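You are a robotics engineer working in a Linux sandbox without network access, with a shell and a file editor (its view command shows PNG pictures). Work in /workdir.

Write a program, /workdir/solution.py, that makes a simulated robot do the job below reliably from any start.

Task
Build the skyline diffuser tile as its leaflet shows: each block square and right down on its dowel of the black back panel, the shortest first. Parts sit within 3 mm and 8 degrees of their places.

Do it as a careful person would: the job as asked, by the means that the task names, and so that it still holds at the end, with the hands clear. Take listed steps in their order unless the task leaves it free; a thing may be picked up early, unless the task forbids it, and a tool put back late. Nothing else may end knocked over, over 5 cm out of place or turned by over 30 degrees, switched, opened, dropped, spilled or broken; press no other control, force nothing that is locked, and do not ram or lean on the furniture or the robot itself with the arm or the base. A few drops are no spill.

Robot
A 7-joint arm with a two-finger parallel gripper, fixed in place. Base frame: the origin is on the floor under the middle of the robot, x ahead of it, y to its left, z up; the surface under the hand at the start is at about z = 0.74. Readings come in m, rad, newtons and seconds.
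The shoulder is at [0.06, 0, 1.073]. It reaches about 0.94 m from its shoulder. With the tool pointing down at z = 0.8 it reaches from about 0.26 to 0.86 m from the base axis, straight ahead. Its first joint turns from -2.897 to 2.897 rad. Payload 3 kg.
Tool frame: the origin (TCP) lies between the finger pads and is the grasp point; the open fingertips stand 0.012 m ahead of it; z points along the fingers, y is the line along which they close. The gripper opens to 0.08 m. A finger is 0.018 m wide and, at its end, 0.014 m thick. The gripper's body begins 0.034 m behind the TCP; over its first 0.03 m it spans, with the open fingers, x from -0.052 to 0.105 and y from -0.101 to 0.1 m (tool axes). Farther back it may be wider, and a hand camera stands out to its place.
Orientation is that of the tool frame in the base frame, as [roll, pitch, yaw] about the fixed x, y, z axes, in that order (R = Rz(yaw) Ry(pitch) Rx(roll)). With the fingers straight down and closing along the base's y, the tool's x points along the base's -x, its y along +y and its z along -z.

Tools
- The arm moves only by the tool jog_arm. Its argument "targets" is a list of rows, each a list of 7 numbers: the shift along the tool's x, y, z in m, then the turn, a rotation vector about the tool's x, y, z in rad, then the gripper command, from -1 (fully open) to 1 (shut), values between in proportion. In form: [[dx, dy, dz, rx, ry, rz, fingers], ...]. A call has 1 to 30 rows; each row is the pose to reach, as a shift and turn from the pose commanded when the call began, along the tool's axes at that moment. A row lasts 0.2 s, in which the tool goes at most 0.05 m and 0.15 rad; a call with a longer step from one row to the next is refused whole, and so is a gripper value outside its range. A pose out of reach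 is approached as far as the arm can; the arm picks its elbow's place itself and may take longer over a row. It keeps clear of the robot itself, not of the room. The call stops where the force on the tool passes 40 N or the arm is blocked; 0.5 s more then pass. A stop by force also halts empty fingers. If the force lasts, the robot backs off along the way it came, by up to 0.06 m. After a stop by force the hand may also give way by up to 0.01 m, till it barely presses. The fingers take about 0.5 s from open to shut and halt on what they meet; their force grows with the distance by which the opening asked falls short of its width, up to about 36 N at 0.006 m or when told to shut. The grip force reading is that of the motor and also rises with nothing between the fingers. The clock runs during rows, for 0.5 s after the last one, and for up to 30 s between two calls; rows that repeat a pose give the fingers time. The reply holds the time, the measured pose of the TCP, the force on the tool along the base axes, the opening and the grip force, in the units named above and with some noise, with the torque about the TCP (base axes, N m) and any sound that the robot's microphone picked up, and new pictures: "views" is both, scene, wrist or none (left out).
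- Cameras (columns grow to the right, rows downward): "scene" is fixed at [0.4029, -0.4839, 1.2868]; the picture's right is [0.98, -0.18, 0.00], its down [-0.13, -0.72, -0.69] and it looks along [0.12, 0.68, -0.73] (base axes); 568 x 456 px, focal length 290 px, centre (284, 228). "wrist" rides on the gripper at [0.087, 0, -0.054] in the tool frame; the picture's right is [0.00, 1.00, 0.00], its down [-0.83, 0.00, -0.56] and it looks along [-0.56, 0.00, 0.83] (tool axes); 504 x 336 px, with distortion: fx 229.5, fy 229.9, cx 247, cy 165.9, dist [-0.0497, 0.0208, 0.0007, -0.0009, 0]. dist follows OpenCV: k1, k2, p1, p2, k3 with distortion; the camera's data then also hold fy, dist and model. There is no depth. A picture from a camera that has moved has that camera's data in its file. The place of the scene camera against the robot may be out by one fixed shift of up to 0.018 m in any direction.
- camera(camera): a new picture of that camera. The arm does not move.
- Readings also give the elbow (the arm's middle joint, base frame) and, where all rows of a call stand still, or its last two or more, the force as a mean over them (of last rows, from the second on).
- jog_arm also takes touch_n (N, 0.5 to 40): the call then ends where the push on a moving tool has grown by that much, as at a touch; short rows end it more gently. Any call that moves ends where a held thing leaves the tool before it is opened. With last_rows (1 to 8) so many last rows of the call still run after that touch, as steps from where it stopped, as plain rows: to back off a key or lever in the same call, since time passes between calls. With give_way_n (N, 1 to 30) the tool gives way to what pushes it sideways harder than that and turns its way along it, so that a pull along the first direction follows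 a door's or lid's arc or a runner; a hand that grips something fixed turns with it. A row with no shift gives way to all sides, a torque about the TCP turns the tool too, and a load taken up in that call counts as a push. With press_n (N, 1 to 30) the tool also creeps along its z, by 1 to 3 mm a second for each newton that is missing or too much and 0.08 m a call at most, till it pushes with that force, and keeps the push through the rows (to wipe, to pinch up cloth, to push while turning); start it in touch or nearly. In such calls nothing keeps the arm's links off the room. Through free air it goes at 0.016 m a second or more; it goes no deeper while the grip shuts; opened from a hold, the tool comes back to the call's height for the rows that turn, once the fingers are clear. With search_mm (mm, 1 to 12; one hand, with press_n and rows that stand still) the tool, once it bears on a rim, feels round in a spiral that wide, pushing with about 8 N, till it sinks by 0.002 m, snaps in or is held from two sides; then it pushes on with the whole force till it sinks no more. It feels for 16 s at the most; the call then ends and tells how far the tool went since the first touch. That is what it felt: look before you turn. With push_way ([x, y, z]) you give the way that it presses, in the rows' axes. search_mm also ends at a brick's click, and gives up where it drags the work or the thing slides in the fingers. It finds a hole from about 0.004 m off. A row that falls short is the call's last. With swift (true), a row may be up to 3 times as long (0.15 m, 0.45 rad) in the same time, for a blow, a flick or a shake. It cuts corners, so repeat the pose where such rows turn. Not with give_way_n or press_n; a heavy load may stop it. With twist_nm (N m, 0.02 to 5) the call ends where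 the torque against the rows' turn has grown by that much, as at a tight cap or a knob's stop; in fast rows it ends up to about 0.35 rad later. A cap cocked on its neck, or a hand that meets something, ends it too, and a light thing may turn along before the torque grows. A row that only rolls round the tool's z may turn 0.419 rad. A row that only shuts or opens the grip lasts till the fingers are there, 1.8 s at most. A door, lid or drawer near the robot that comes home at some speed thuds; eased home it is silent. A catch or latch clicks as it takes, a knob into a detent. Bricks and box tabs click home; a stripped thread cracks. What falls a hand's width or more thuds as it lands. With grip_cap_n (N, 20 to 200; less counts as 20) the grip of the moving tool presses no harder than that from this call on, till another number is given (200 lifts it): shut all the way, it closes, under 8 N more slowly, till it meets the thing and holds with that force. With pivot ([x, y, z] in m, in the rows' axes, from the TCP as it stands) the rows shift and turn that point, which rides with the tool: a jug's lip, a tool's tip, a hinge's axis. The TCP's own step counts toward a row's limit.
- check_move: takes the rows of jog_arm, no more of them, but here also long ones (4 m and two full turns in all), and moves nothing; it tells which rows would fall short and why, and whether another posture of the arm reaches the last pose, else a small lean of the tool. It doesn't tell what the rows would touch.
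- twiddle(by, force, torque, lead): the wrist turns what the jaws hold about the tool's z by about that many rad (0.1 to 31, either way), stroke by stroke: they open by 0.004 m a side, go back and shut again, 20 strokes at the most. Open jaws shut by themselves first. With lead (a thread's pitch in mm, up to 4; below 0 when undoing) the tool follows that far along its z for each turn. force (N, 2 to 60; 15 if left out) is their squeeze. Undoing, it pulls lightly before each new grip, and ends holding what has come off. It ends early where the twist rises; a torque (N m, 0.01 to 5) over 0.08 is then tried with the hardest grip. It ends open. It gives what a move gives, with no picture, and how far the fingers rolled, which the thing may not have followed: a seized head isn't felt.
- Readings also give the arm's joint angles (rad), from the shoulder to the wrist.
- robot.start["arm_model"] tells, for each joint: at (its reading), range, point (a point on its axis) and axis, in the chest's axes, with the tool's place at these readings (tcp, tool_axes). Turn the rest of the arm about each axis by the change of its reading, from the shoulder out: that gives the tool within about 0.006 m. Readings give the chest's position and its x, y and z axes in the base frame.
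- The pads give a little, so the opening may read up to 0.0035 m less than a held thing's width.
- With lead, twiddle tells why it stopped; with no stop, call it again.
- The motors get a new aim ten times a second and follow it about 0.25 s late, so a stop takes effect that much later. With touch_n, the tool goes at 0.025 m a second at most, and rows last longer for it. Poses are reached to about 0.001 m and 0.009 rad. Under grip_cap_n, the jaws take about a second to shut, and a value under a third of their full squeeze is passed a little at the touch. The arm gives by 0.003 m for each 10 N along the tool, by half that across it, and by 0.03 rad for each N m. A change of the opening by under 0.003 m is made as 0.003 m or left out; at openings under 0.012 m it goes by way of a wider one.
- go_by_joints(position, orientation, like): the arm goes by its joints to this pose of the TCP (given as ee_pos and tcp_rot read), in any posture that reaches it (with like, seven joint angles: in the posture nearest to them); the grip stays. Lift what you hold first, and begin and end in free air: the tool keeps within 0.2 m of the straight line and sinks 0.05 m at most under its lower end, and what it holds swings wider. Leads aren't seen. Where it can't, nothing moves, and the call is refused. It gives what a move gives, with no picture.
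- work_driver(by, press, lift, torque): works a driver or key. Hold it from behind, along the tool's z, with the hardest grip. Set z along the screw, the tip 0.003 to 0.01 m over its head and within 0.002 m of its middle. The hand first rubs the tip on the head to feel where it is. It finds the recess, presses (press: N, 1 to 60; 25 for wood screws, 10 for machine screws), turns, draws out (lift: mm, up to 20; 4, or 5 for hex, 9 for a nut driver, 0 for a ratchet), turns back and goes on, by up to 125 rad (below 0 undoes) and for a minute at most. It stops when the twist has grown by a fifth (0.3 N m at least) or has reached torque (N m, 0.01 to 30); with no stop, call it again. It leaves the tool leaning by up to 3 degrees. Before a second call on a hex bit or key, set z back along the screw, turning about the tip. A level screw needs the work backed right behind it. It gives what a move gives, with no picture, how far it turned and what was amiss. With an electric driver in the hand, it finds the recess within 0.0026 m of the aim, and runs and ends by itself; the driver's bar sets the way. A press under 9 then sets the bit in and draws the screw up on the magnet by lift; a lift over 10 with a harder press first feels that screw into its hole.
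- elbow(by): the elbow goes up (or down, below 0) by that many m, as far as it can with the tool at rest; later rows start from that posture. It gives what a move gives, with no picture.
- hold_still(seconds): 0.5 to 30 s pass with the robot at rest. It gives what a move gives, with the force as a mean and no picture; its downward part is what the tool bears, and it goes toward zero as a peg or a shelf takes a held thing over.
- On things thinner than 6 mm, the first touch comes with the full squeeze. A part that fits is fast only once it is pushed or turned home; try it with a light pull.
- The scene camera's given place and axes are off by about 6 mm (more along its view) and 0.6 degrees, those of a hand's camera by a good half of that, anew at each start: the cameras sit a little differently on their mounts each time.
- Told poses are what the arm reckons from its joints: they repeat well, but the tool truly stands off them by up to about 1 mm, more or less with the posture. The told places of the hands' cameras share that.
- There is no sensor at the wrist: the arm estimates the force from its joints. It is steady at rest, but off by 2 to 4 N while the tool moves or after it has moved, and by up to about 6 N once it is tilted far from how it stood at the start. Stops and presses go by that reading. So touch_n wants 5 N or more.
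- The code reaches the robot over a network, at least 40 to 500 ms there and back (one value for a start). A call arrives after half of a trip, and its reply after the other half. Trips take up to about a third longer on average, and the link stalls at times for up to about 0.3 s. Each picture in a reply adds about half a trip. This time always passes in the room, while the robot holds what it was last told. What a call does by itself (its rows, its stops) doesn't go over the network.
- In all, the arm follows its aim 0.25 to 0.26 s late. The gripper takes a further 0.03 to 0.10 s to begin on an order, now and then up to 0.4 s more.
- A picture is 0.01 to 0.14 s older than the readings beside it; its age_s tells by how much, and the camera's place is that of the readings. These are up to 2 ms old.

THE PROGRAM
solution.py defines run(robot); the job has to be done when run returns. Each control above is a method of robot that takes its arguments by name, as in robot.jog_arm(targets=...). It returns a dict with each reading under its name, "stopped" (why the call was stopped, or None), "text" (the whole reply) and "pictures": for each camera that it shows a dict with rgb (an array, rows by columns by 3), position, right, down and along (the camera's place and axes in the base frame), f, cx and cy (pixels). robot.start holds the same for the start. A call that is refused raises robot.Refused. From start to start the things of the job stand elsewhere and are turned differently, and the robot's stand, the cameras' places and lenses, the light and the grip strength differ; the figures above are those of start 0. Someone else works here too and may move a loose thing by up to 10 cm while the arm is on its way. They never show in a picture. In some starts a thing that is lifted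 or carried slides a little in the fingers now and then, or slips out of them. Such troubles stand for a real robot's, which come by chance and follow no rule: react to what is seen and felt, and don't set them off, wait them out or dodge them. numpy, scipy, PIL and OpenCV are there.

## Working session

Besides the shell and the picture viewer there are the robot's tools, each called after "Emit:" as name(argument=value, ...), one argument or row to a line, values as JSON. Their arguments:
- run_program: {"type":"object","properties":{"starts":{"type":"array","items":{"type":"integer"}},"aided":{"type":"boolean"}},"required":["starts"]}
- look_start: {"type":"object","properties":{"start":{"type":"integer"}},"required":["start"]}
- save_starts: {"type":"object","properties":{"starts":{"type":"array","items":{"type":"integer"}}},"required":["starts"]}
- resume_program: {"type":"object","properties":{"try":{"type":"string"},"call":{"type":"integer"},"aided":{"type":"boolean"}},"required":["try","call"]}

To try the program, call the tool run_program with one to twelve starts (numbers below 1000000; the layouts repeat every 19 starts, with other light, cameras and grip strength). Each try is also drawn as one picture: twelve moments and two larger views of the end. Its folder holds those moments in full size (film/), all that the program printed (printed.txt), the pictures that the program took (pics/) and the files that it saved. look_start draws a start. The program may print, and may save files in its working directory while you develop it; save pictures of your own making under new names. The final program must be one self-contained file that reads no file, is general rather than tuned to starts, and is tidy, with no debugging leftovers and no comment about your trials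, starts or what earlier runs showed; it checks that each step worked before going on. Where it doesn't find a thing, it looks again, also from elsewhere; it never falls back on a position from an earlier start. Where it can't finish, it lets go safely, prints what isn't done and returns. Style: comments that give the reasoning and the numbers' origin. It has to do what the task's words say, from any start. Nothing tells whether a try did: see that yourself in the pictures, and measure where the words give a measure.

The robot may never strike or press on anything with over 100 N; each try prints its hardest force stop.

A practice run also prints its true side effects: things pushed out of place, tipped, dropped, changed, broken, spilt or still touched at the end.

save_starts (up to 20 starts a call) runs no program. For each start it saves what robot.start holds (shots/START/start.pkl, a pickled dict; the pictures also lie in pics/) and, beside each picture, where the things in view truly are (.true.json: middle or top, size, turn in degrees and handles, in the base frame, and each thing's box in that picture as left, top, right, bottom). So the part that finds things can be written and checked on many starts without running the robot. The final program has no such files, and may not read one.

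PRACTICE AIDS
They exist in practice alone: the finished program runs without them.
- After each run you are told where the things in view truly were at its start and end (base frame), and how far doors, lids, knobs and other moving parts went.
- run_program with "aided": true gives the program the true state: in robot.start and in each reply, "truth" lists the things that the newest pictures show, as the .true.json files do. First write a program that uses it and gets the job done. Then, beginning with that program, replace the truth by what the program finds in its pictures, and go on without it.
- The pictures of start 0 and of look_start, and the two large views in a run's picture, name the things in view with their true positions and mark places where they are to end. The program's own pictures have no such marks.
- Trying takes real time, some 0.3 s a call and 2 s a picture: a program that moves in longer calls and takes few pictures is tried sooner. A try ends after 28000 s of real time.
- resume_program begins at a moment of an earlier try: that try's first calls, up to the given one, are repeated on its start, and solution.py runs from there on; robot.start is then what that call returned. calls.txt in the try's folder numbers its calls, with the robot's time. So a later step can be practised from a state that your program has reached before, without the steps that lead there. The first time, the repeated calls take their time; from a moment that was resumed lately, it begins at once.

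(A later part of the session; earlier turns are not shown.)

View /workdir/runs/024_start2007/film.png

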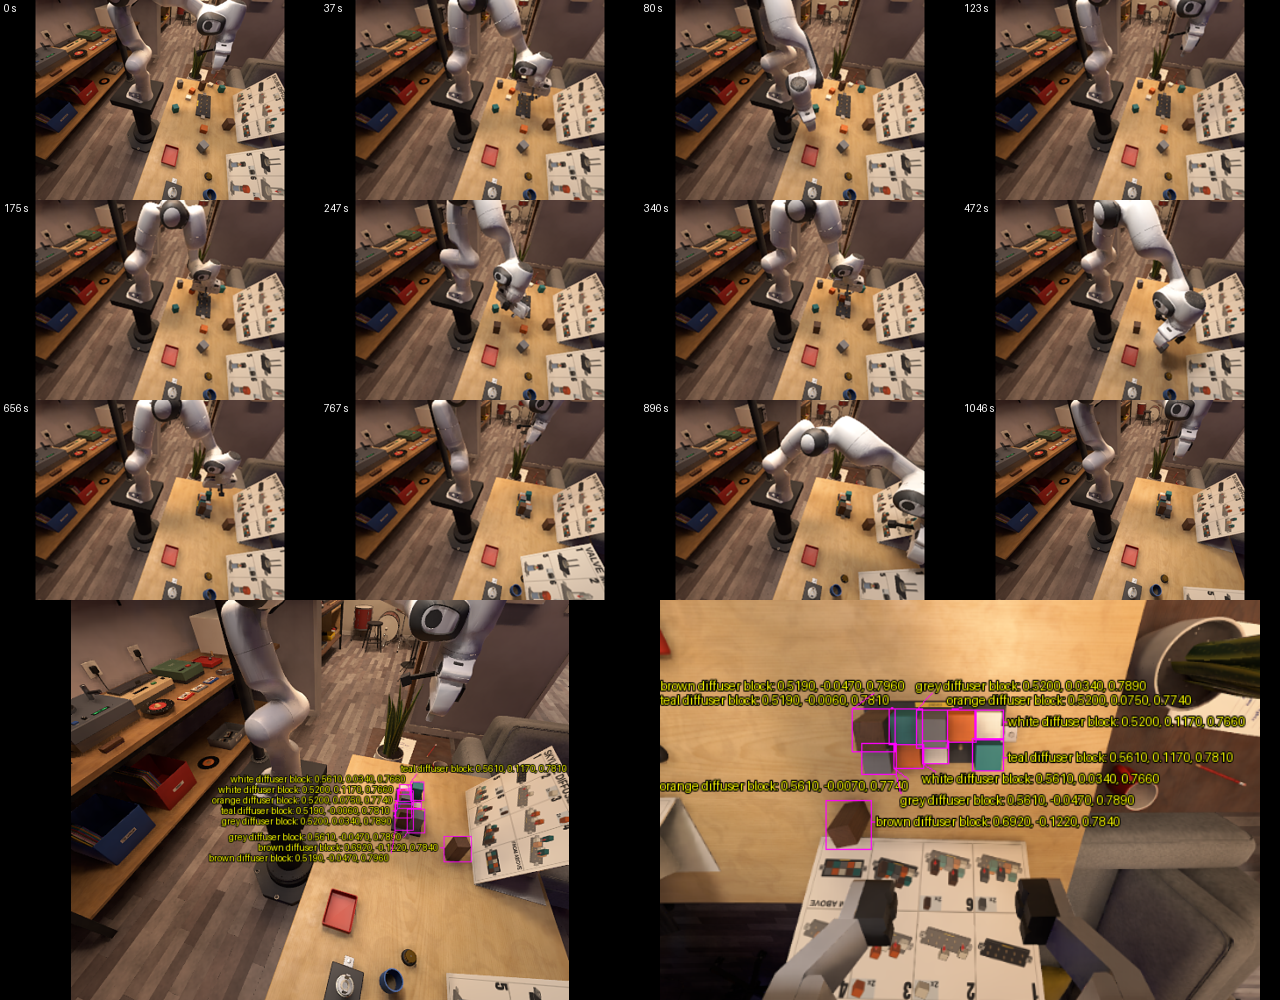

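```bash
cd /workdir/dev; wc -l parts/*; cat parts/10_head* parts/20_geometry* parts/30_view*
```

```text
    95 parts/10_head.py
   171 parts/20_geometry.py
   192 parts/30_view.py
   121 parts/40_panel.py
    92 parts/45_leaflet.py
   202 parts/50_blocks.py
   138 parts/60_arm.py
   154 parts/70_plan.py
   370 parts/75_bench.py
   461 parts/80_job.py
  1996 total
"""Builds the skyline diffuser tile.

The program finds the back panel, calibrates the hand camera on it and reads the colour plan
from the leaflet. Then it takes the blocks, shortest first. Each is looked at before the grip,
measured in the hand over its dowel, lowered by feel past its neighbours, pressed down and
checked in a picture. A block that has been moved or dropped is searched for again, and stood
up if it has fallen over.

Lengths are in m, angles in rad, forces in N. Poses are 4 x 4 matrices in the base frame.
"""
import itertools
from contextlib import suppress
from dataclasses import dataclass
from functools import cached_property
from typing import Callable

import cv2
import numpy as np
from scipy.ndimage import gaussian_filter1d, maximum_filter, uniform_filter
from scipy.optimize import linear_sum_assignment
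from scipy.spatial.transform import Rotation

# --- The kit: the measured sizes and colours of its parts. Where they stand is found by camera. ---
SIDE = 0.040                    # every block is 40 mm square
HEIGHTS = {"white": 0.028, "orange": 0.043, "teal": 0.058, "grey": 0.073, "brown": 0.088}
PANEL = np.array([0.101, 0.224, 0.012])     # front to back, left to right, thickness
LABEL = np.array([0.008, 0.060])            # the yellow FRONT label, at the front edge
CLAMP = np.array([0.026, 0.028, 0.026])     # holds each end of the panel; bolt head included
PITCH = 0.041                   # between dowels, which leaves 1 mm between blocks
DOWEL = np.array([0.008, 0.008, 0.014])
SLOTS = list(itertools.product(range(2), range(5)))     # (row from the front, column from the left)
LEAFLET = np.array([0.10, 0.42, 0.297])     # the depth of its stand, and an A3 sheet
LEAFLET_LEAN = 0.45
DRAWING_SCALE = 0.335           # the drawing FROM ABOVE, against the real panel
DRAWING_HEIGHT = 0.063          # of its middle over the table
DRAWING_ASIDE = 0.151           # from its middle to the sheet's

# Colours as (brightness, red over green, blue over green), all logarithms and all relative to
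# the wooden table in the same picture, which cancels the light and the camera's colour cast.
# Per colour: a face that looks up, a face that looks sideways, and the spread about them.
TONES = {
    "white": ((0.35, -0.15, 0.28), (-0.40, -0.02, 0.12), (0.35, 0.07, 0.10)),
    "orange": ((-0.30, 0.45, -0.35), (-1.00, 0.58, -0.65), (0.45, 0.15, 0.35)),
    "teal": ((-0.43, -0.85, 0.35), (-1.00, -0.75, 0.24), (0.50, 0.28, 0.20)),
    "grey": ((-0.22, -0.18, 0.37), (-0.75, -0.09, 0.26), (0.30, 0.07, 0.10)),
    "brown": ((-0.74, 0.13, 0.12), (-1.20, 0.19, -0.03), (0.32, 0.08, 0.15)),
}
# The same for the printed colours, relative to the paper round them.
PRINTED = {"white": (-0.26, 0.01, -0.05), "orange": (-0.89, 0.63, -0.49), "teal": (-1.06, -0.57, 0.03),
           "grey": (-0.83, -0.01, 0.04), "brown": (-1.24, 0.24, -0.14)}
PRINT_SPREAD = np.array([0.15, 0.12, 0.15])

# --- The robot, from its description. ---
TABLE = 0.74                    # the work surface; checked against the pictures of the panel
SHOULDER = np.array([0.06, 0.0, 1.073])
FULLY_OPEN = 0.08
FINGERTIP = 0.012               # ahead of the TCP
CAMERA = np.array([0.087, 0.0, -0.054])     # in the tool frame
CAMERA_SLANT = 0.595            # between the camera's view and the fingers
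UP = np.array([0.0, 0.0, 1.0])

# --- How the work is done. ---
OPENINGS = (0.068, 0.052)       # to take a block: 14 or 6 mm to spare on each side
RELEASE = 0.047                 # to let go of it between its neighbours
APPROACH = 0.09                 # above a grip: there the fingers clear the tallest block
TOUCH = 10                      # the force reading is off by up to 6 N while the arm moves
SEATED = 0.0018                 # how far above the panel a block may measure; the task allows 3 mm
SQUARE = 0.045                  # how far it may be turned; by then a corner fills the 1 mm gap
SURE = 0.3                      # the least certainty for a block; a perfect match would give 1
CELL = 0.003                    # of the grid on which blocks are looked for; about 1.5 px from afar
PATIENCE = 40                   # steps without a new block on the panel; one fall can take five

# Places for the hand as (x, y, z, yaw, lean) in the frame of the panel, once that is found.
# From 0.38 m up, a picture takes in about 0.9 m by 0.6 m of the table.
OVERVIEW = ((-0.06, 0.11, 0.38, 0, 0.33), (-0.06, -0.18, 0.38, 0, 0.33))
OUTSKIRTS = ((-0.2, 0.05, 0.38, 0, 0.45), (-0.2, -0.3, 0.38, 0, 0.45), (0, -0.35, 0.38, 0, 0.1),
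             (0, 0.1, 0.38, 0, 0.1))
# A leaflet is looked for behind the panel first, then to its sides.
READING_PLACES = ((0.06, -0.10, 0.24, 0, -0.1), (0.06, -0.2, 0.3, 0, -0.1), (0.06, 0.05, 0.3, 0, -0.2),
                  (0, 0, 0.3, 1.5, -0.4), (0, 0, 0.3, -1.5, -0.4))
# Two views of the tile, so that a low block hidden by a tall one in one shows in the other.
TILE_PLACES = ((-0.06, 0.05, 0.21, 0, 0.3), (-0.09, -0.05, 0.21, 0, 0.15))
# Turning the hand shows the camera's sideways errors; tipping it shows the one along the fingers.
CALIBRATION_PLACES = ((0, 0.04, 0.14, -np.pi / 2, 0), (-0.07, 0, 0.14, 0, -0.3), (0, 0, 0.14, 0, 0.3),
                      (0, -0.04, 0.14, np.pi / 2, 0))


class Setback(Exception):
    """A step did not work out; the block is looked for again and taken afresh."""


class GiveUp(Exception):
    """The job cannot be finished."""


# ------------------------------------------------------------------------------ geometry

def pose(position=(0, 0, 0), axes=np.eye(3)):
    matrix = np.eye(4)
    matrix[:3, :3], matrix[:3, 3] = axes, position
    return matrix


def turn(vector):
    return Rotation.from_rotvec(vector).as_matrix()


def turn_vector(axes):
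    return Rotation.from_matrix(axes).as_rotvec()


def apply(matrix, points):
    return np.asarray(points) @ matrix[:3, :3].T + matrix[:3, 3]


def shifted(matrix, shift):
    return pose(matrix[:3, 3] + shift, matrix[:3, :3])


def nudged(matrix, change):
    """The pose shifted by change[:3] and turned about its origin by change[3:], in base axes."""
    return pose(matrix[:3, 3] + change[:3], turn(change[3:6]) @ matrix[:3, :3])


def difference(start, end):
    """The change for which nudged(start, change) is end."""
    return np.r_[end[:3, 3] - start[:3, 3], turn_vector(end[:3, :3] @ start[:3, :3].T)]


def unit(vectors):
    return vectors / (np.linalg.norm(vectors, axis=-1, keepdims=True) + 1e-12)


def wrap(angle, period=2 * np.pi):
    return (angle + period / 2) % period - period / 2


def heading(vector):
    return np.arctan2(vector[..., 1], vector[..., 0])


def lattice(*axes):
    """All combinations of the given values, one to a row."""
    return np.stack(np.meshgrid(*axes, indexing="ij"), -1).reshape(-1, len(axes))


def compass(count, span=2 * np.pi):
    """Level unit vectors, evenly spread over the span."""
    return turn(np.outer(np.arange(count) * span / count, UP))[:, :, 0]


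def pointing_down(yaw, lean=0.0):
    """Tool axes: fingers down, the camera looking towards yaw, tipped further down by lean."""
    return turn(yaw * UP) @ turn([0, np.pi + lean, 0])


QUARTER_TURNS = [pose(axes=turn(k * np.pi / 2 * UP)) for k in range(4)]


class Box:
    """A cuboid with its pose at its middle. A block's z axis runs from its hole to its top."""

    def __init__(self, at, size, colour=None):
        self.at, self.size, self.colour = at, np.asarray(size, float), colour

    @property
    def centre(self):
        return self.at[:3, 3]

    @property
    def axes(self):
        return self.at[:3, :3]

    @property
    def corners(self):
        return apply(self.at, lattice(*[(-0.5, 0.5)] * 3) * self.size)

    @property
    def top(self):
        return self.corners[:, 2].max()

    @property
    def tilt(self):
        return np.arccos(np.clip(self.axes[2, 2], -1, 1))

    def moved_to(self, at):
        return Box(at, self.size, self.colour)

    def distance(self, points):
        """From each point to the surface; below zero inside."""
        excess = np.abs((points - self.centre) @ self.axes) - self.size / 2
        return np.linalg.norm(np.maximum(excess, 0), axis=-1) + np.minimum(excess.max(-1), 0)


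def block_at(colour, at):
    return Box(at, (SIDE, SIDE, HEIGHTS[colour]), colour)


def clearances(poses, parts, obstacles):
    """For each pose of the parts and each obstacle, the gap between them; below 0 if they meet.

    Two boxes are apart if their shadows on some axis are. Their six own axes and the nine
    directions across one edge of each are all that need to be tried.
    """
    at = poses[:, None] @ np.array([part.at for part in parts])
    half = np.array([part.size for part in parts]) / 2
    gaps = np.zeros((len(poses), len(obstacles)))
    for k, box in enumerate(obstacles):
        gap = box.distance(at[..., :3, 3]) - np.linalg.norm(half, axis=1)
        near = np.nonzero(gap < 0.04)       # for the others this rough figure will do
        centres = (at[near][:, None, :3, 3] - box.centre) @ box.axes
        axes = box.axes.T @ at[near][:, :3, :3]
        own = np.swapaxes(axes, 1, 2)
        across = unit(np.cross(own[:, :, None], np.eye(3)) + 1e-8)      # for parallel edges any direction will do
        tried = np.concatenate([np.broadcast_to(np.eye(3), own.shape), own, across.reshape(-1, 9, 3)], axis=1)
        gap[near] = (abs(np.sum(tried * centres, -1)) - abs(tried) @ box.size / 2
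                     - np.sum(abs(tried @ axes) * half[near[1], None], -1)).max(-1)
        gaps[:, k] = gap.min(1)
    return gaps


class Panel:
    """The back panel: origin in the middle of its top, x to the back, y to the left."""

    def __init__(self, at):
        self.at = at
        self.yaw = heading(at[:, 0])
        self.top = at[2, 3]

    def point(self, x, y, z=0.0):
        return apply(self.at, [x, y, z])

    def foot(self, slot):
        return self.point((slot[0] - 0.5) * PITCH, (2 - slot[1]) * PITCH)

    def box(self, centre, size):
        return Box(pose(centre, self.at[:3, :3]), size)

    @property
    def board(self):
        return self.box(self.point(0, 0, -PANEL[2] / 2), PANEL)

    @property
    def table(self):
        return self.box(self.point(0, 0, -PANEL[2] - 0.5), (4, 4, 1))

    @property
    def clamps(self):
        # A clamp stands on the table and overlaps the panel's end by 5 mm.
        y = PANEL[1] / 2 - 0.005 + CLAMP[1] / 2
        return [self.box(self.point(0, side * y, CLAMP[2] / 2 - PANEL[2]), CLAMP) for side in (-1, 1)]

    def dowel(self, slot):
        return self.box(self.foot(slot) + UP * DOWEL[2] / 2, DOWEL)

    def seated(self, slot, colour):
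        return block_at(colour, pose(self.foot(slot) + UP * HEIGHTS[colour] / 2, self.at[:3, :3]))


def finger_points(opening, side):
    """Points on a finger in the tool frame: 18 mm wide, 14 mm thick at its end, thicker above."""
    sections = ((FINGERTIP, 0.009, 0.014), (-0.008, 0.0095, 0.019), (-0.034, 0.0105, 0.027))
    return np.array([[x * half_width, side * (opening / 2 + y * thickness), z]
                     for z, half_width, thickness in sections for x in (-1, 0, 1) for y in (0, 0.5, 1)])


# ------------------------------------------------------------------------------ pictures

def tool_pose(reply):
    return pose(reply["ee_pos"], Rotation.from_euler("xyz", reply["tcp_rot"]).as_matrix())


def sample(image, pixels):
    """The image's values at an array of (column, row) positions; 0 outside it."""
    flat = np.clip(pixels, -9, 9999).reshape(-1, 2).astype(np.float32)
    count = len(flat)
    # remap wants its positions laid out as a picture, with sides of under 32767.
    sheet = np.pad(flat, ((0, 256 - count % 256), (0, 0))).reshape(-1, 256, 2)
    values = cv2.remap(image, sheet, None, cv2.INTER_LINEAR)
    return values.reshape(-1, *image.shape[2:])[:count].reshape(pixels.shape[:-1] + image.shape[2:])


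def tones(rgb, reference):
    """Brightness and hue relative to a reference colour; the offset tames the grain in shadows."""
    red, green, blue = np.moveaxis(np.log((rgb + 4) / (reference + 4)), -1, 0)
    return np.stack([(red + green + blue) / 3, red - green, blue - green], -1).astype(np.float32)


def likeness(tone, mean, spread):
    """1 for the very colour, a half at two spreads from it, then falling fast."""
    return 1 / (1 + (np.sum(((tone - mean) / spread) ** 2, -1) / 4) ** 2)


class View:
    """A picture and its camera. The mount is the hand camera's correction, in its own axes."""

    def __init__(self, reply, camera="wrist", mount=np.eye(4)):
        picture = reply["pictures"][camera]
        self.rgb = picture["rgb"].astype(np.float32)
        self.focal = np.array([picture["f"], picture.get("fy", picture["f"])])
        self.middle = np.array([picture["cx"], picture["cy"]])
        self.lens = picture.get("dist", np.zeros(5))
        axes = np.array([picture["right"], picture["down"], picture["along"]]).T
        self.told = pose(picture["position"], Rotation.from_matrix(axes).as_matrix())
        self.mount = mount
        self.tool = tool_pose(reply)
        self.fingers = [apply(self.tool, finger_points(reply["width"], side))
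                        for side in (-1, 1) if camera == "wrist"]

    @property
    def at(self):
        return self.told @ self.mount

    @property
    def eye(self):
        return self.at[:3, 3]

    def project(self, points):
        """Pixels of points. Points behind or far beside the camera land outside the picture."""
        local = (points - self.eye) @ self.at[:3, :3]
        flat = local[..., :2] / np.maximum(local[..., 2:], 1e-4)
        # The lens formula folds back far outside the picture, whose corners lie at about 1.4.
        flat = flat * np.minimum(1, 3 / (np.linalg.norm(flat, axis=-1, keepdims=True) + 1e-9))
        x, y = flat[..., 0], flat[..., 1]
        k1, k2, p1, p2, k3 = self.lens
        r2 = x * x + y * y
        gain = 1 + r2 * (k1 + r2 * (k2 + r2 * k3))
        bent = [x * gain + 2 * p1 * x * y + p2 * (r2 + 2 * x * x),
                y * gain + p1 * (r2 + 2 * y * y) + 2 * p2 * x * y]
        return np.stack(bent, -1) * self.focal + self.middle

    def rays(self, pixels):
        """The directions in which these pixels look."""
        flat = cv2.undistortPoints(((pixels - self.middle) / self.focal)[:, None], np.eye(3), np.array(self.lens))
        return unit(np.c_[flat[:, 0], np.ones(len(flat))]) @ self.at[:3, :3].T

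    def on_level(self, pixels, height):
        """The points at the given height that are seen at these pixels."""
        rays = self.rays(pixels)
        return self.eye + rays * (height - self.eye[2]) / np.minimum(rays[:, 2:], -1e-3)

    def cover(self, bodies, margin):
        """1 where convex bodies, each given by points, cover the picture, widened by margin px."""
        mask = np.zeros(self.rgb.shape[:2], np.uint8)
        for points in bodies:
            if np.all((points - self.eye) @ self.at[:3, 2] > 0.01):
                cv2.fillConvexPoly(mask, cv2.convexHull(np.rint(self.project(points)).astype(np.int32)), 1)
        return cv2.dilate(mask, np.ones((2 * margin + 1,) * 2, np.uint8)).astype(np.float32)

    def clear(self, boxes=()):
        """1 where neither the picture's border, nor the fingers, nor these boxes are in the way."""
        mask = 1 - self.cover([box.corners for box in boxes] + self.fingers, 4)    # 4 px: the edge search's reach
        mask[:4] = mask[-4:] = mask[:, :4] = mask[:, -4:] = 0
        return mask

    def screen(self, boxes=(), blind=()):
        """How far each pixel sees before it meets one of the boxes; 0 where it is not clear of the blind ones."""
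        depth = np.full(self.rgb.shape[:2], 9, np.float32)
        for box in boxes:
            pixels = cv2.findNonZero(self.cover([box.corners], 0))
            if pixels is not None:
                columns, rows = pixels.reshape(-1, 2).T
                eye, rays = (self.eye - box.centre) @ box.axes, self.rays(np.c_[columns, rows]) @ box.axes + 1e-12
                # A ray enters a box when it has passed the nearer face of all three pairs.
                entry = ((-np.sign(rays) * box.size / 2 - eye) / rays).max(1)
                depth[rows, columns] = np.minimum(depth[rows, columns], entry)
        # What rests on a box is not hidden by it. What lies well behind one is, for 4 px round it too;
        # over those 4 px a face seen at a slant of 60 degrees comes 4.5 % nearer.
        return np.minimum(depth + 0.002, 1.045 * cv2.erode(depth, np.ones((9, 9)))) * self.clear(blind)

    def sees(self, screen, points):
        """Whether the points lie in the picture and in front of the screen."""
        return np.linalg.norm(points - self.eye, axis=-1) < sample(screen, self.project(points))

    @cached_property
    def tone(self):
        """The picture's colours relative to the table's."""
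        smooth = cv2.GaussianBlur(self.rgb, (0, 0), 0.9)
        red, green, blue = np.moveaxis(smooth + 1, -1, 0)
        # The table's light wood is the yellowest large area; orange things have too little green.
        # Only its lit part is taken, so that the hand's shadow does not count.
        yellow = (green - blue) * (abs(green / red - 0.8) < 0.16)
        return tones(smooth, np.median(smooth[yellow >= 0.72 * np.percentile(yellow, 97.5)], axis=0))

    @cached_property
    def wood(self):
        """1 on the bare table, lit or shaded. Shade makes the wood a little redder."""
        light, red, blue = np.moveaxis(self.tone, -1, 0)
        shade = np.minimum(light, 0)
        return ((light > -1.1) & (abs(red + 0.06 * shade) < 0.11) & (abs(blue - 0.1 * shade) < 0.17)
                ).astype(np.float32)

    @cached_property
    def slopes(self):
        """The structure tensor (xx, xy, yy) of the colours: edge strength for any direction."""
        # On a logarithmic scale an edge is as strong in shade as in light.
        smooth = cv2.GaussianBlur(np.log(self.rgb + 20), (0, 0), 0.9)
        dx, dy = (cv2.Sobel(smooth, -1, *order, scale=1 / 8) for order in ((1, 0), (0, 1)))
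        return np.stack([(dx * dx).mean(-1), (dx * dy).mean(-1), (dy * dy).mean(-1)], -1)

    def normals(self, points, tangents):
        """Pixels of points on edges, and the direction across each edge in the picture."""
        pixels = self.project(points)
        along = unit(self.project(points + 1e-4 * tangents) - pixels)
        return pixels, along[..., ::-1] * (1, -1)

    def find_edges(self, points, tangents, reach, rise=None):
        """Looks up to reach px across each expected edge for the real one.

        rise, if given, holds per point a direction in space and the colour that grows that way.
        Returns the offsets in px, the edges' strengths, and how far, in px per m, each point's
        image moves across its edge when the point moves.
        """
        pixels, across = self.normals(points, tangents)
        lever = np.stack([np.sum((self.project(points + 1e-4 * axis) - pixels) * across, -1) / 1e-4
                          for axis in np.eye(3)], -1)
        if rise is not None:
            flip = np.sign(np.sum(lever * rise[0], -1, keepdims=True))
            across, lever = across * flip, lever * flip
        # Profiles in quarter pixels, 2 px longer at both ends for the filter, and 5 px wide.
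        steps = np.arange(-reach - 2, reach + 2.1, 0.25)
        line = pixels[:, None] + steps[:, None] * across[:, None]
        along = across[:, None, ::-1] * (1, -1)
        profile = np.mean([sample(self.rgb, line + k * along) for k in range(-2, 3)], axis=0)
        slope = 4 * gaussian_filter1d(profile, 3, axis=1, order=1)
        # The edge is placed on the plain values, where blur is even-handed, and rated as contrast.
        slope = np.linalg.norm(slope, axis=-1) / np.sqrt(3) if rise is None else np.sum(slope * rise[1][:, None], -1)
        # The strongest edge wins, the nearer of two alike; a parabola through its peak places it.
        rows = np.arange(len(points))
        peak = 8 + np.argmax(slope[:, 8:-8] * (1 - 0.3 * (steps[8:-8] / reach) ** 2), axis=1)
        for _ in range(2):
            peak += np.argmax([slope[rows, peak + k] for k in (-1, 0, 1)], axis=0) - 1
        before, at, after = (slope[rows, peak + k] for k in (-1, 0, 1))
        offset = steps[peak] + 0.25 * np.clip((before - after) / (2 * (before - 2 * at + after) - 1e-9), -1, 1)
        strength = at / (profile[rows, peak].mean(-1) + 20) * ((at >= before) & (at >= after))
        return offset, strength, lever


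def robust_step(rows, offsets, weights, scale, pull, leeway):
    """The change of some parameters that best explains the edges' offsets.

    rows: px per unit of each parameter. Offsets beyond scale px count less and less (Cauchy).
    pull: the change that leads back to what was believed before; leeway: how sure that was.
    """
    rows = rows * leeway
    step = np.zeros(len(leeway))
    for _ in range(8):
        weight = weights / (1 + ((offsets - rows @ step) / scale) ** 2) / scale ** 2
        step = np.linalg.solve(rows.T * weight @ rows + np.eye(len(leeway)),
                               rows.T * weight @ offsets + pull / leeway)
    return step * leeway


def rigid_rows(points, lever, origin):
    """How the edges move in the picture when their body shifts, or turns about origin."""
    return np.c_[lever, np.cross(points - origin, lever)]
```

```bash
cd /workdir/dev; cat parts/45_leaflet* parts/50_blocks*
```

```text
# ------------------------------------------------------------------------------ the leaflet

def drawing_points(drawings, marks):
    """Where marks (x, y in the panel's frame) are printed, for drawings given as (x, y, z, yaw)."""
    back, left = np.transpose(marks) * DRAWING_SCALE
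    depth = back * np.sin(LEAFLET_LEAN)
    cos, sin = np.cos(drawings[:, 3:]), np.sin(drawings[:, 3:])
    offsets = np.broadcast_arrays(depth * cos - left * sin, depth * sin + left * cos, back * np.cos(LEAFLET_LEAN))
    return drawings[:, None, :3] + np.stack(offsets, -1)


def drawing_guesses(view, print_tone, height):
    """(x, y, z, yaw) for each blot of ink that has about the size of the FROM ABOVE drawing."""
    ink = (print_tone[..., 0] < -0.5).astype(np.uint8)
    for outline in cv2.findContours(ink, cv2.RETR_LIST, cv2.CHAIN_APPROX_SIMPLE)[0]:
        if cv2.contourArea(outline) > 200:
            middle, sides, angle = cv2.minAreaRect(outline)
            angle = np.radians(angle + 90 * (sides[1] > sides[0]))
            ends = view.on_level(middle + np.outer((-0.5, 0.5), (np.cos(angle), np.sin(angle))) * max(sides), height)
            length = np.linalg.norm(ends[1] - ends[0]) / DRAWING_SCALE
            if 0.85 < length / PANEL[1] < 1.35 and 1.7 < max(sides) / min(sides) < 4:   # clamps may be included
                back = np.cross(ends[1] - ends[0], UP)
                yield np.r_[ends.mean(0), heading(back * np.sign(back @ (ends[0] - view.eye)))]


def read_leaflet(view, panel):
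    """The plan {slot: colour} and the leaflet as an obstacle; None if the view does not show them."""
    # Closing the picture over the print, which is under 35 px across, leaves the bare paper with
    # the shadows that lie on it.
    smooth = cv2.GaussianBlur(view.rgb, (0, 0), 0.7)
    paper = cv2.blur(cv2.morphologyEx(smooth, cv2.MORPH_CLOSE, np.ones((35, 35))), (15, 15))
    print_tone = tones(smooth, paper)
    within = lattice((-0.2, 0, 0.2), (-0.2, 0, 0.2)) * PITCH
    cells = np.concatenate([within + np.array([row - 0.5, 2 - column]) * PITCH for row, column in SLOTS])
    rim = np.r_[lattice((-1, 1), (-0.8, -0.5, 0.5, 0.8)), lattice((-0.7, 0.7), (-1, 1))]
    colours = list(HEIGHTS) * 2
    inks = np.array([PRINTED[colour] for colour in colours])
    for guess in drawing_guesses(view, print_tone, panel.top - PANEL[2] + DRAWING_HEIGHT):
        ticks = np.arange(-8, 9) * 0.0007       # in steps of about a pixel
        drawings = guess + lattice(ticks, ticks, [0], np.arange(-4, 5) * 0.025)

        def printed(marks):
            return sample(print_tone, view.project(drawing_points(drawings, marks)))

        # The drawing lies where it is dark just inside the panel's rim and light just outside.
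        fit = (printed(rim * (PANEL[:2] / 2 + 0.008)) - printed(rim * (PANEL[:2] / 2 - 0.005)))[..., 0].mean(1)
        drawings = drawings[[np.argmax(fit)]]
        seen = printed(cells).reshape(len(SLOTS), -1, 3).mean(1)
        misfit = np.linalg.norm((seen[:, None] - inks) / PRINT_SPREAD, axis=-1)
        _, choice = linear_sum_assignment(misfit ** 2)      # the kit has two blocks of each colour
        front, back = printed([[side * (PANEL[0] - LABEL[0]) / 2, 0] for side in (-1, 1)])[0]
        # Every square has to be within three spreads of its ink, and the yellow label at the front.
        if misfit[np.arange(len(SLOTS)), choice].max() < 3 and front[2] < back[2]:
            return {slot: colours[k] for slot, k in zip(SLOTS, choice)}, leaflet_box(view, drawings[0])
    return None


def leaflet_box(view, drawing):
    """The leaflet and the space behind it. Its long foot tells its yaw better than the drawing does."""
    def face(yaw):
        at = pose(drawing[:3], turn(yaw * UP) @ turn([0, LEAFLET_LEAN, 0]))
        return at @ pose((0, DRAWING_ASIDE, -DRAWING_HEIGHT / np.cos(LEAFLET_LEAN)))

    def foot_shows(yaw):
        foot = apply(face(yaw), lattice([0], np.linspace(-0.5, 0.5, 30) * LEAFLET[1], [0]))
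        before, behind = (sample(view.tone, view.project(foot + side * turn(yaw * UP)[:, 0]))[:, 2]
                          for side in (-0.005, 0.005))
        return np.clip(behind - before, 0, 0.15).mean()     # paper is bluer than wood

    yaw = max(drawing[3] + np.linspace(-0.1, 0.1, 21), key=foot_shows)
    return Box(face(yaw) @ pose(LEAFLET * (0.5, 0, 0.5)), LEAFLET)


def other_leaflets(view, panel, known):
    """Obstacles for other large sheets behind the panel, taken to stand like the kit's leaflet."""
    light, red, blue = np.moveaxis(view.tone, -1, 0)
    paper = (light > -0.45) & (abs(red + 0.1) < 0.12) & (blue > 0.17) & (view.clear(known) > 0)
    paper = cv2.morphologyEx(paper.astype(np.uint8), cv2.MORPH_OPEN, np.ones((3, 3)))
    count, parts = cv2.connectedComponents(cv2.morphologyEx(paper, cv2.MORPH_CLOSE, np.ones((5, 5))))
    found = []
    for part in range(1, count):
        pixels = np.argwhere(parts == part)[:, ::-1].astype(float)
        x, y, _ = apply(np.linalg.inv(panel.at), view.on_level(pixels, panel.top - PANEL[2])).T
        foot = y[x < x.min() + 0.02]
        if len(pixels) > 4000 and np.ptp(foot) > 0.08 and x.min() > 0:      # far larger than a white block
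            side = np.sign(foot.mean())     # the sheet runs on from its nearer corner, out of the picture
            middle = side * ((side * foot).min() + LEAFLET[1] / 2)
            at = panel.at @ pose((x.min(), middle, -PANEL[2]), turn([0, LEAFLET_LEAN, 0]))
            found.append(Box(at @ pose(LEAFLET * (0.5, 0, 0.5)), LEAFLET))
    return found


# ------------------------------------------------------------------------------ the blocks

FACE_NORMALS = np.r_[np.eye(3), -np.eye(3)]
EDGE_FACES = np.array([pair for pair in itertools.combinations(range(6), 2) if pair[1] - pair[0] != 3])


def edge_points(size, count):
    """count points on each of a box's twelve edges, their tangents, and the two faces of each."""
    first, second = FACE_NORMALS[EDGE_FACES.T]
    tangents = np.cross(first, second)
    points = (first + second)[:, None] + np.linspace(-0.75, 0.75, count)[:, None] * tangents[:, None]
    return points.reshape(-1, 3) * size / 2, np.repeat(tangents, count, 0), np.repeat(EDGE_FACES, count, 0)


def facing(eyes, size):
    """How squarely each of a box's six faces looks at eyes given in the box's own frame."""
    return np.sum(unit(eyes[..., None, :] - FACE_NORMALS * size / 2) * FACE_NORMALS, -1)


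def rate_poses(views, screens, colour, poses):
    """How well a block at each pose explains the views (0 to 1), and how much of it they show.

    A block is there if the pictures have edges along its visible edges and its colour on its
    visible faces. screens: per view, the other things that may hide it.
    """
    size = np.array([SIDE, SIDE, HEIGHTS[colour]])
    centres, axes = poses[:, None, :3, 3], np.swapaxes(poses[:, :3, :3], 1, 2)
    points, tangents, faces = edge_points(size, 4)
    points, tangents = points @ axes + centres, tangents @ axes
    patch = lattice((-0.55, 0.55), (-0.55, 0.55), (0,))
    spots = np.concatenate([n + np.roll(patch, k % 3 + 1, axis=1) for k, n in enumerate(FACE_NORMALS)])
    spots = (spots * size / 2) @ axes + centres
    on_top, on_side, spread = np.array(TONES[colour])
    upward = np.clip(np.repeat(FACE_NORMALS, 4, 0) @ axes, 0, 1)[..., 2:]
    expected = on_side + (on_top - on_side) * upward
    total = shown = 0
    for view, screen in zip(views, screens):
        square = facing(np.einsum("nij,nj->ni", axes, view.eye - centres[:, 0]), size)
        pixels, across = view.normals(points, tangents)
        visible = square[:, faces].max(-1) > 0
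        weight = visible * view.sees(screen, points)
        x, y = across[..., 0], across[..., 1]
        slope = np.sum(sample(view.slopes, pixels) * np.stack([x * x, 2 * x * y, y * y], -1), -1)
        # Wood grain and soft shadows change by about 0.02 a pixel, a block's edges by 0.1 or more.
        edges = np.sum(weight * slope / (slope + 0.045 ** 2), 1) / (weight.sum(1) + 1e-6)
        area = np.repeat(np.maximum(square, 0), 4, 1) * view.sees(screen, spots)
        alike = likeness(sample(view.tone, view.project(spots)), expected, spread)
        paint = np.sum(area * alike, 1) / (area.sum(1) + 1e-6)
        share = (weight.sum(1) / visible.sum(1).clip(1)) ** 2
        total, shown = total + share * edges * paint, shown + share
    return total / np.maximum(shown, 0.5), shown


def certainty(views, screens, block, share):
    """That a fitted block is really there. Its edges count most: the hand's shadow dulls its colour."""
    return share ** 2 * np.sqrt(rate_poses(views, screens, block.colour, block.at[None])[0][0])


def best_pose(views, screens, colour, poses):
    """The block at that one of the poses which explains the views best."""
    return block_at(colour, poses[np.argmax(rate_poses(views, screens, colour, poses)[0])])


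def variations(at, shifts, turns):
    """The pose under every combination of the shifts and the turns, both in base axes."""
    poses = np.tile(at, (len(shifts), len(turns), 1, 1))
    poses[:, :, :3, :3] = turn(turns) @ at[:3, :3]
    poses[:, :, :3, 3] += shifts[:, None]
    return poses.reshape(-1, 4, 4)


def fit_block(views, screens, block, leeway, reaches=(3, 2, 1.5), believed=None, frame=np.eye(3)):
    """Moves the block until its edges lie on those in the views, to a fraction of a pixel.

    leeway: how far it may lie from the believed pose, in shifts and turns along frame's axes.
    Returns the block and the share of its visible edge points that were found.
    """
    believed = block.at if believed is None else believed
    basis = np.kron(np.eye(2), frame)
    local, directions, faces = edge_points(block.size, 9)
    for reach in reaches:
        points, tangents = apply(block.at, local), directions @ block.axes.T
        rows, offsets, weights = [], [], []
        for view, screen in zip(views, screens):
            square = facing((view.eye - block.centre) @ block.axes, block.size)[faces]
            # The two edges of a face seen under 4 px wide blur into one another.
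            narrow = 4 * np.linalg.norm(view.eye - block.centre) / (view.focal[0] * SIDE)
            usable = (square.max(-1) > 0) & ~np.any((square > 0) & (square < narrow), -1)
            usable &= view.sees(screen, points)
            offset, strength, lever = view.find_edges(points, tangents, reach)
            rows.append(rigid_rows(points, lever, block.centre)[usable] @ basis)
            offsets.append(offset[usable])
            weights.append(np.clip(strength / 0.04 - 0.5, 0, 1)[usable])
        rows, offsets, weights = (np.concatenate(part) for part in (rows, offsets, weights))
        step = robust_step(rows, offsets, weights, reach / 4, difference(block.at, believed) @ basis,
                           np.asarray(leeway) + 1e-9)
        block = block.moved_to(nudged(block.at, basis @ step))
    found = (weights > 0) & (abs(offsets - rows @ step) < 1)
    return block, found.sum() / max(len(found), 20)


def fit_held(view, believed):
    """The block in the hand. It can slide and turn between the pads, but not across them."""
    views, screens, axes = [view], [view.screen()], view.tool[:3, :3]
    leeway = np.array([0.003, 0.0004, 0.003, 0.003, 0.04, 0.003])
    fitted, share = fit_block(views, screens, believed, leeway, (6, 4, 2, 1.5), frame=axes)
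    print("  held", (difference(believed.at, fitted.at) @ np.kron(np.eye(2), axes) * 1000).round(1), "share %.2f" % share)  #D
    if share < 0.85:
        # The fit reaches about 3 mm; so it is started from all over the range of a slide.
        ticks = np.arange(-3, 4) * 0.004
        starts = variations(believed.at, lattice(ticks, [0], ticks + 0.004) @ axes.T,
                            np.outer(np.arange(-2, 3) * 0.15, axes[:, 1]))
        fits = [fit_block(views, screens, believed.moved_to(at), leeway, (8, 4, 2, 1.5), frame=axes) for at in starts]
        # Of fits that are about as good, the nearest is the likeliest: 10 mm weigh as much as 8 % of the edges.
        fitted, share = max(fits + [(fitted, share)], key=lambda fit: fit[1] - 8 * np.linalg.norm(
            fit[0].corners - believed.corners, axis=1).mean())
        print("  slid?", (difference(believed.at, fitted.at) @ np.kron(np.eye(2), axes) * 1000).round(1).tolist(), "share %.2f" % share)  #D
    change = difference(believed.at, fitted.at)
    if abs(change[2]) < 0.002 and np.linalg.norm(change[3:]) < 0.035:
        # It has neither sunk nor turned. Then the grip tells its height and its tilt better than the picture.
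        fitted = believed.moved_to(pose(fitted.centre, believed.axes))
        fitted, _ = fit_block(views, screens, fitted, leeway * (1, 1, 1, 0, 0, 0), (4, 2, 1.5), believed.at, axes)
        fitted.at[2, 3] = believed.centre[2]
    return fitted if share > 0.45 else believed


def colour_votes(views, screens, tone, spread, points, quorum):
    """For each point, the share of the views that show the tone there, of those that see it or the quorum."""
    votes = shown = 0
    for view, screen in zip(views, screens):
        seen = view.sees(screen, points)
        votes = votes + seen * likeness(sample(view.tone, view.project(points)), tone, spread)
        shown = shown + seen
    return (votes / np.maximum(shown, quorum)).astype(np.float32)


def colour_spots(views, screens, colour, height, grid):
    """Places on a level grid where a patch of the colour, a block's top in size, lies at height."""
    on_top, _, spread = np.array(TONES[colour])
    points = grid + UP * height
    agreed = colour_votes(views, screens, on_top, spread, points, 1)
    # Less the surroundings, so that wide areas of paper or floor do not count.
    score = cv2.blur(agreed, (round(0.024 / CELL),) * 2) - cv2.blur(agreed, (round(0.09 / CELL),) * 2)
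    peaks = np.argwhere((score == maximum_filter(score, round(0.04 / CELL))) & (score > 0.15))
    return [points[tuple(peak)] for peak in sorted(peaks, key=lambda peak: -score[tuple(peak)])[:16]]


def resting_block(views, screens, colour, top_centre, lying):
    """The best block that stands, or lies on its side, with its top face about there; and its certainty."""
    height = SIDE if lying else HEIGHTS[colour]
    at = pose(top_centre - UP * height / 2, turn([0, np.pi / 2 * lying, 0]))
    # A long face places the patch of colour less sharply. The steps lie within the fit's reach.
    ticks = np.arange(-3, 4) * (0.005 if lying else 0.003)
    yaws = np.radians(np.arange(0, 180 if lying else 90, 7.5))
    block = best_pose(views, screens, colour, variations(at, lattice(ticks, ticks, [0]), lattice([0], [0], yaws)))
    block, share = fit_block(views, screens, block, [0.005, 0.005, 0, 0, 0, 0.1])
    return block, certainty(views, screens, block, share)


def tumbled_blocks(views, screens, colour, grid, solids):
    """The best blocks in any pose over the grid, with their certainties. For one that leans on something.

    Random poses are drawn where all the views show the colour. Those that explain the most, and
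    keep out of the solids, are varied less and less, as in breeding.
    """
    on_top, on_side, spread = np.array(TONES[colour])
    points = grid[::2, ::2, None] + np.outer(np.arange(0, 0.14, 2 * CELL), UP)      # up to one on top of the tile
    tone, spread = (on_top + on_side) / 2, spread + abs(on_top - on_side) / 4      # for faces at any slant
    agreed = colour_votes(views, screens, tone, spread, points, 0.75 * len(views))
    odds = np.maximum(uniform_filter(agreed ** 2, 4).astype(float).ravel(), 1e-6) ** 4
    random = np.random.default_rng(0)
    poses = np.tile(np.eye(4), (4000, 1, 1))
    poses[:, :3, :3] = Rotation.from_quat(random.normal(size=(4000, 4))).as_matrix()
    poses[:, :3, 3] = random.choice(points.reshape(-1, 3), 4000, p=odds / odds.sum())
    poses[:, 2, 3] -= random.uniform(0, HEIGHTS[colour] / 2, 4000)      # the colour shows best on top
    for scatter in 0.008 * 0.85 ** np.arange(12):
        overlap = -clearances(poses, [block_at(colour, np.eye(4))], solids).min(1)
        rating, shown = rate_poses(views, screens, colour, poses)
        poses = poses[np.argsort(-rating * shown / (1 + (np.maximum(overlap, 0) / 0.008) ** 2))[:100]]
        young = np.repeat(poses, 20, axis=0)
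        young[:, :3, :3] = turn(random.normal(0, scatter / 0.03, (2000, 3))) @ young[:, :3, :3]
        young[:, :3, 3] += random.normal(0, scatter, (2000, 3))
        poses = np.r_[poses, young]
    fits = [fit_block(views, screens, block_at(colour, at), [0.005] * 3 + [0.2] * 3, (6, 4, 3, 2, 1.5))
            for at in poses[:100:10]]
    return [(block, certainty(views, screens, block, share)) for block, share in fits]


def hole_shows(views, screens, block, end):
    """How unlike its rim the middle of the block's lower (-1) or upper (1) end is; None if unseen."""
    # The hole is as wide as a dowel: one ring of points lies well within it, the other well outside.
    middle, rim = (apply(block.at, radius * compass(8) + UP * end * block.size[2] / 2) for radius in (0.0025, 0.012))
    contrasts, weights = [], []
    for view, screen in zip(views, screens):
        square = unit(view.eye - middle.mean(0)) @ block.axes[:, 2] * end
        if square > 0.25 and view.sees(screen, middle).all():
            inner, outer = (sample(view.tone, view.project(points)) for points in (middle, rim))
            contrasts.append(np.linalg.norm(inner - np.median(outer, axis=0), axis=1).mean())
            weights.append(square)
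    return np.average(contrasts, weights=weights) if weights else None
```

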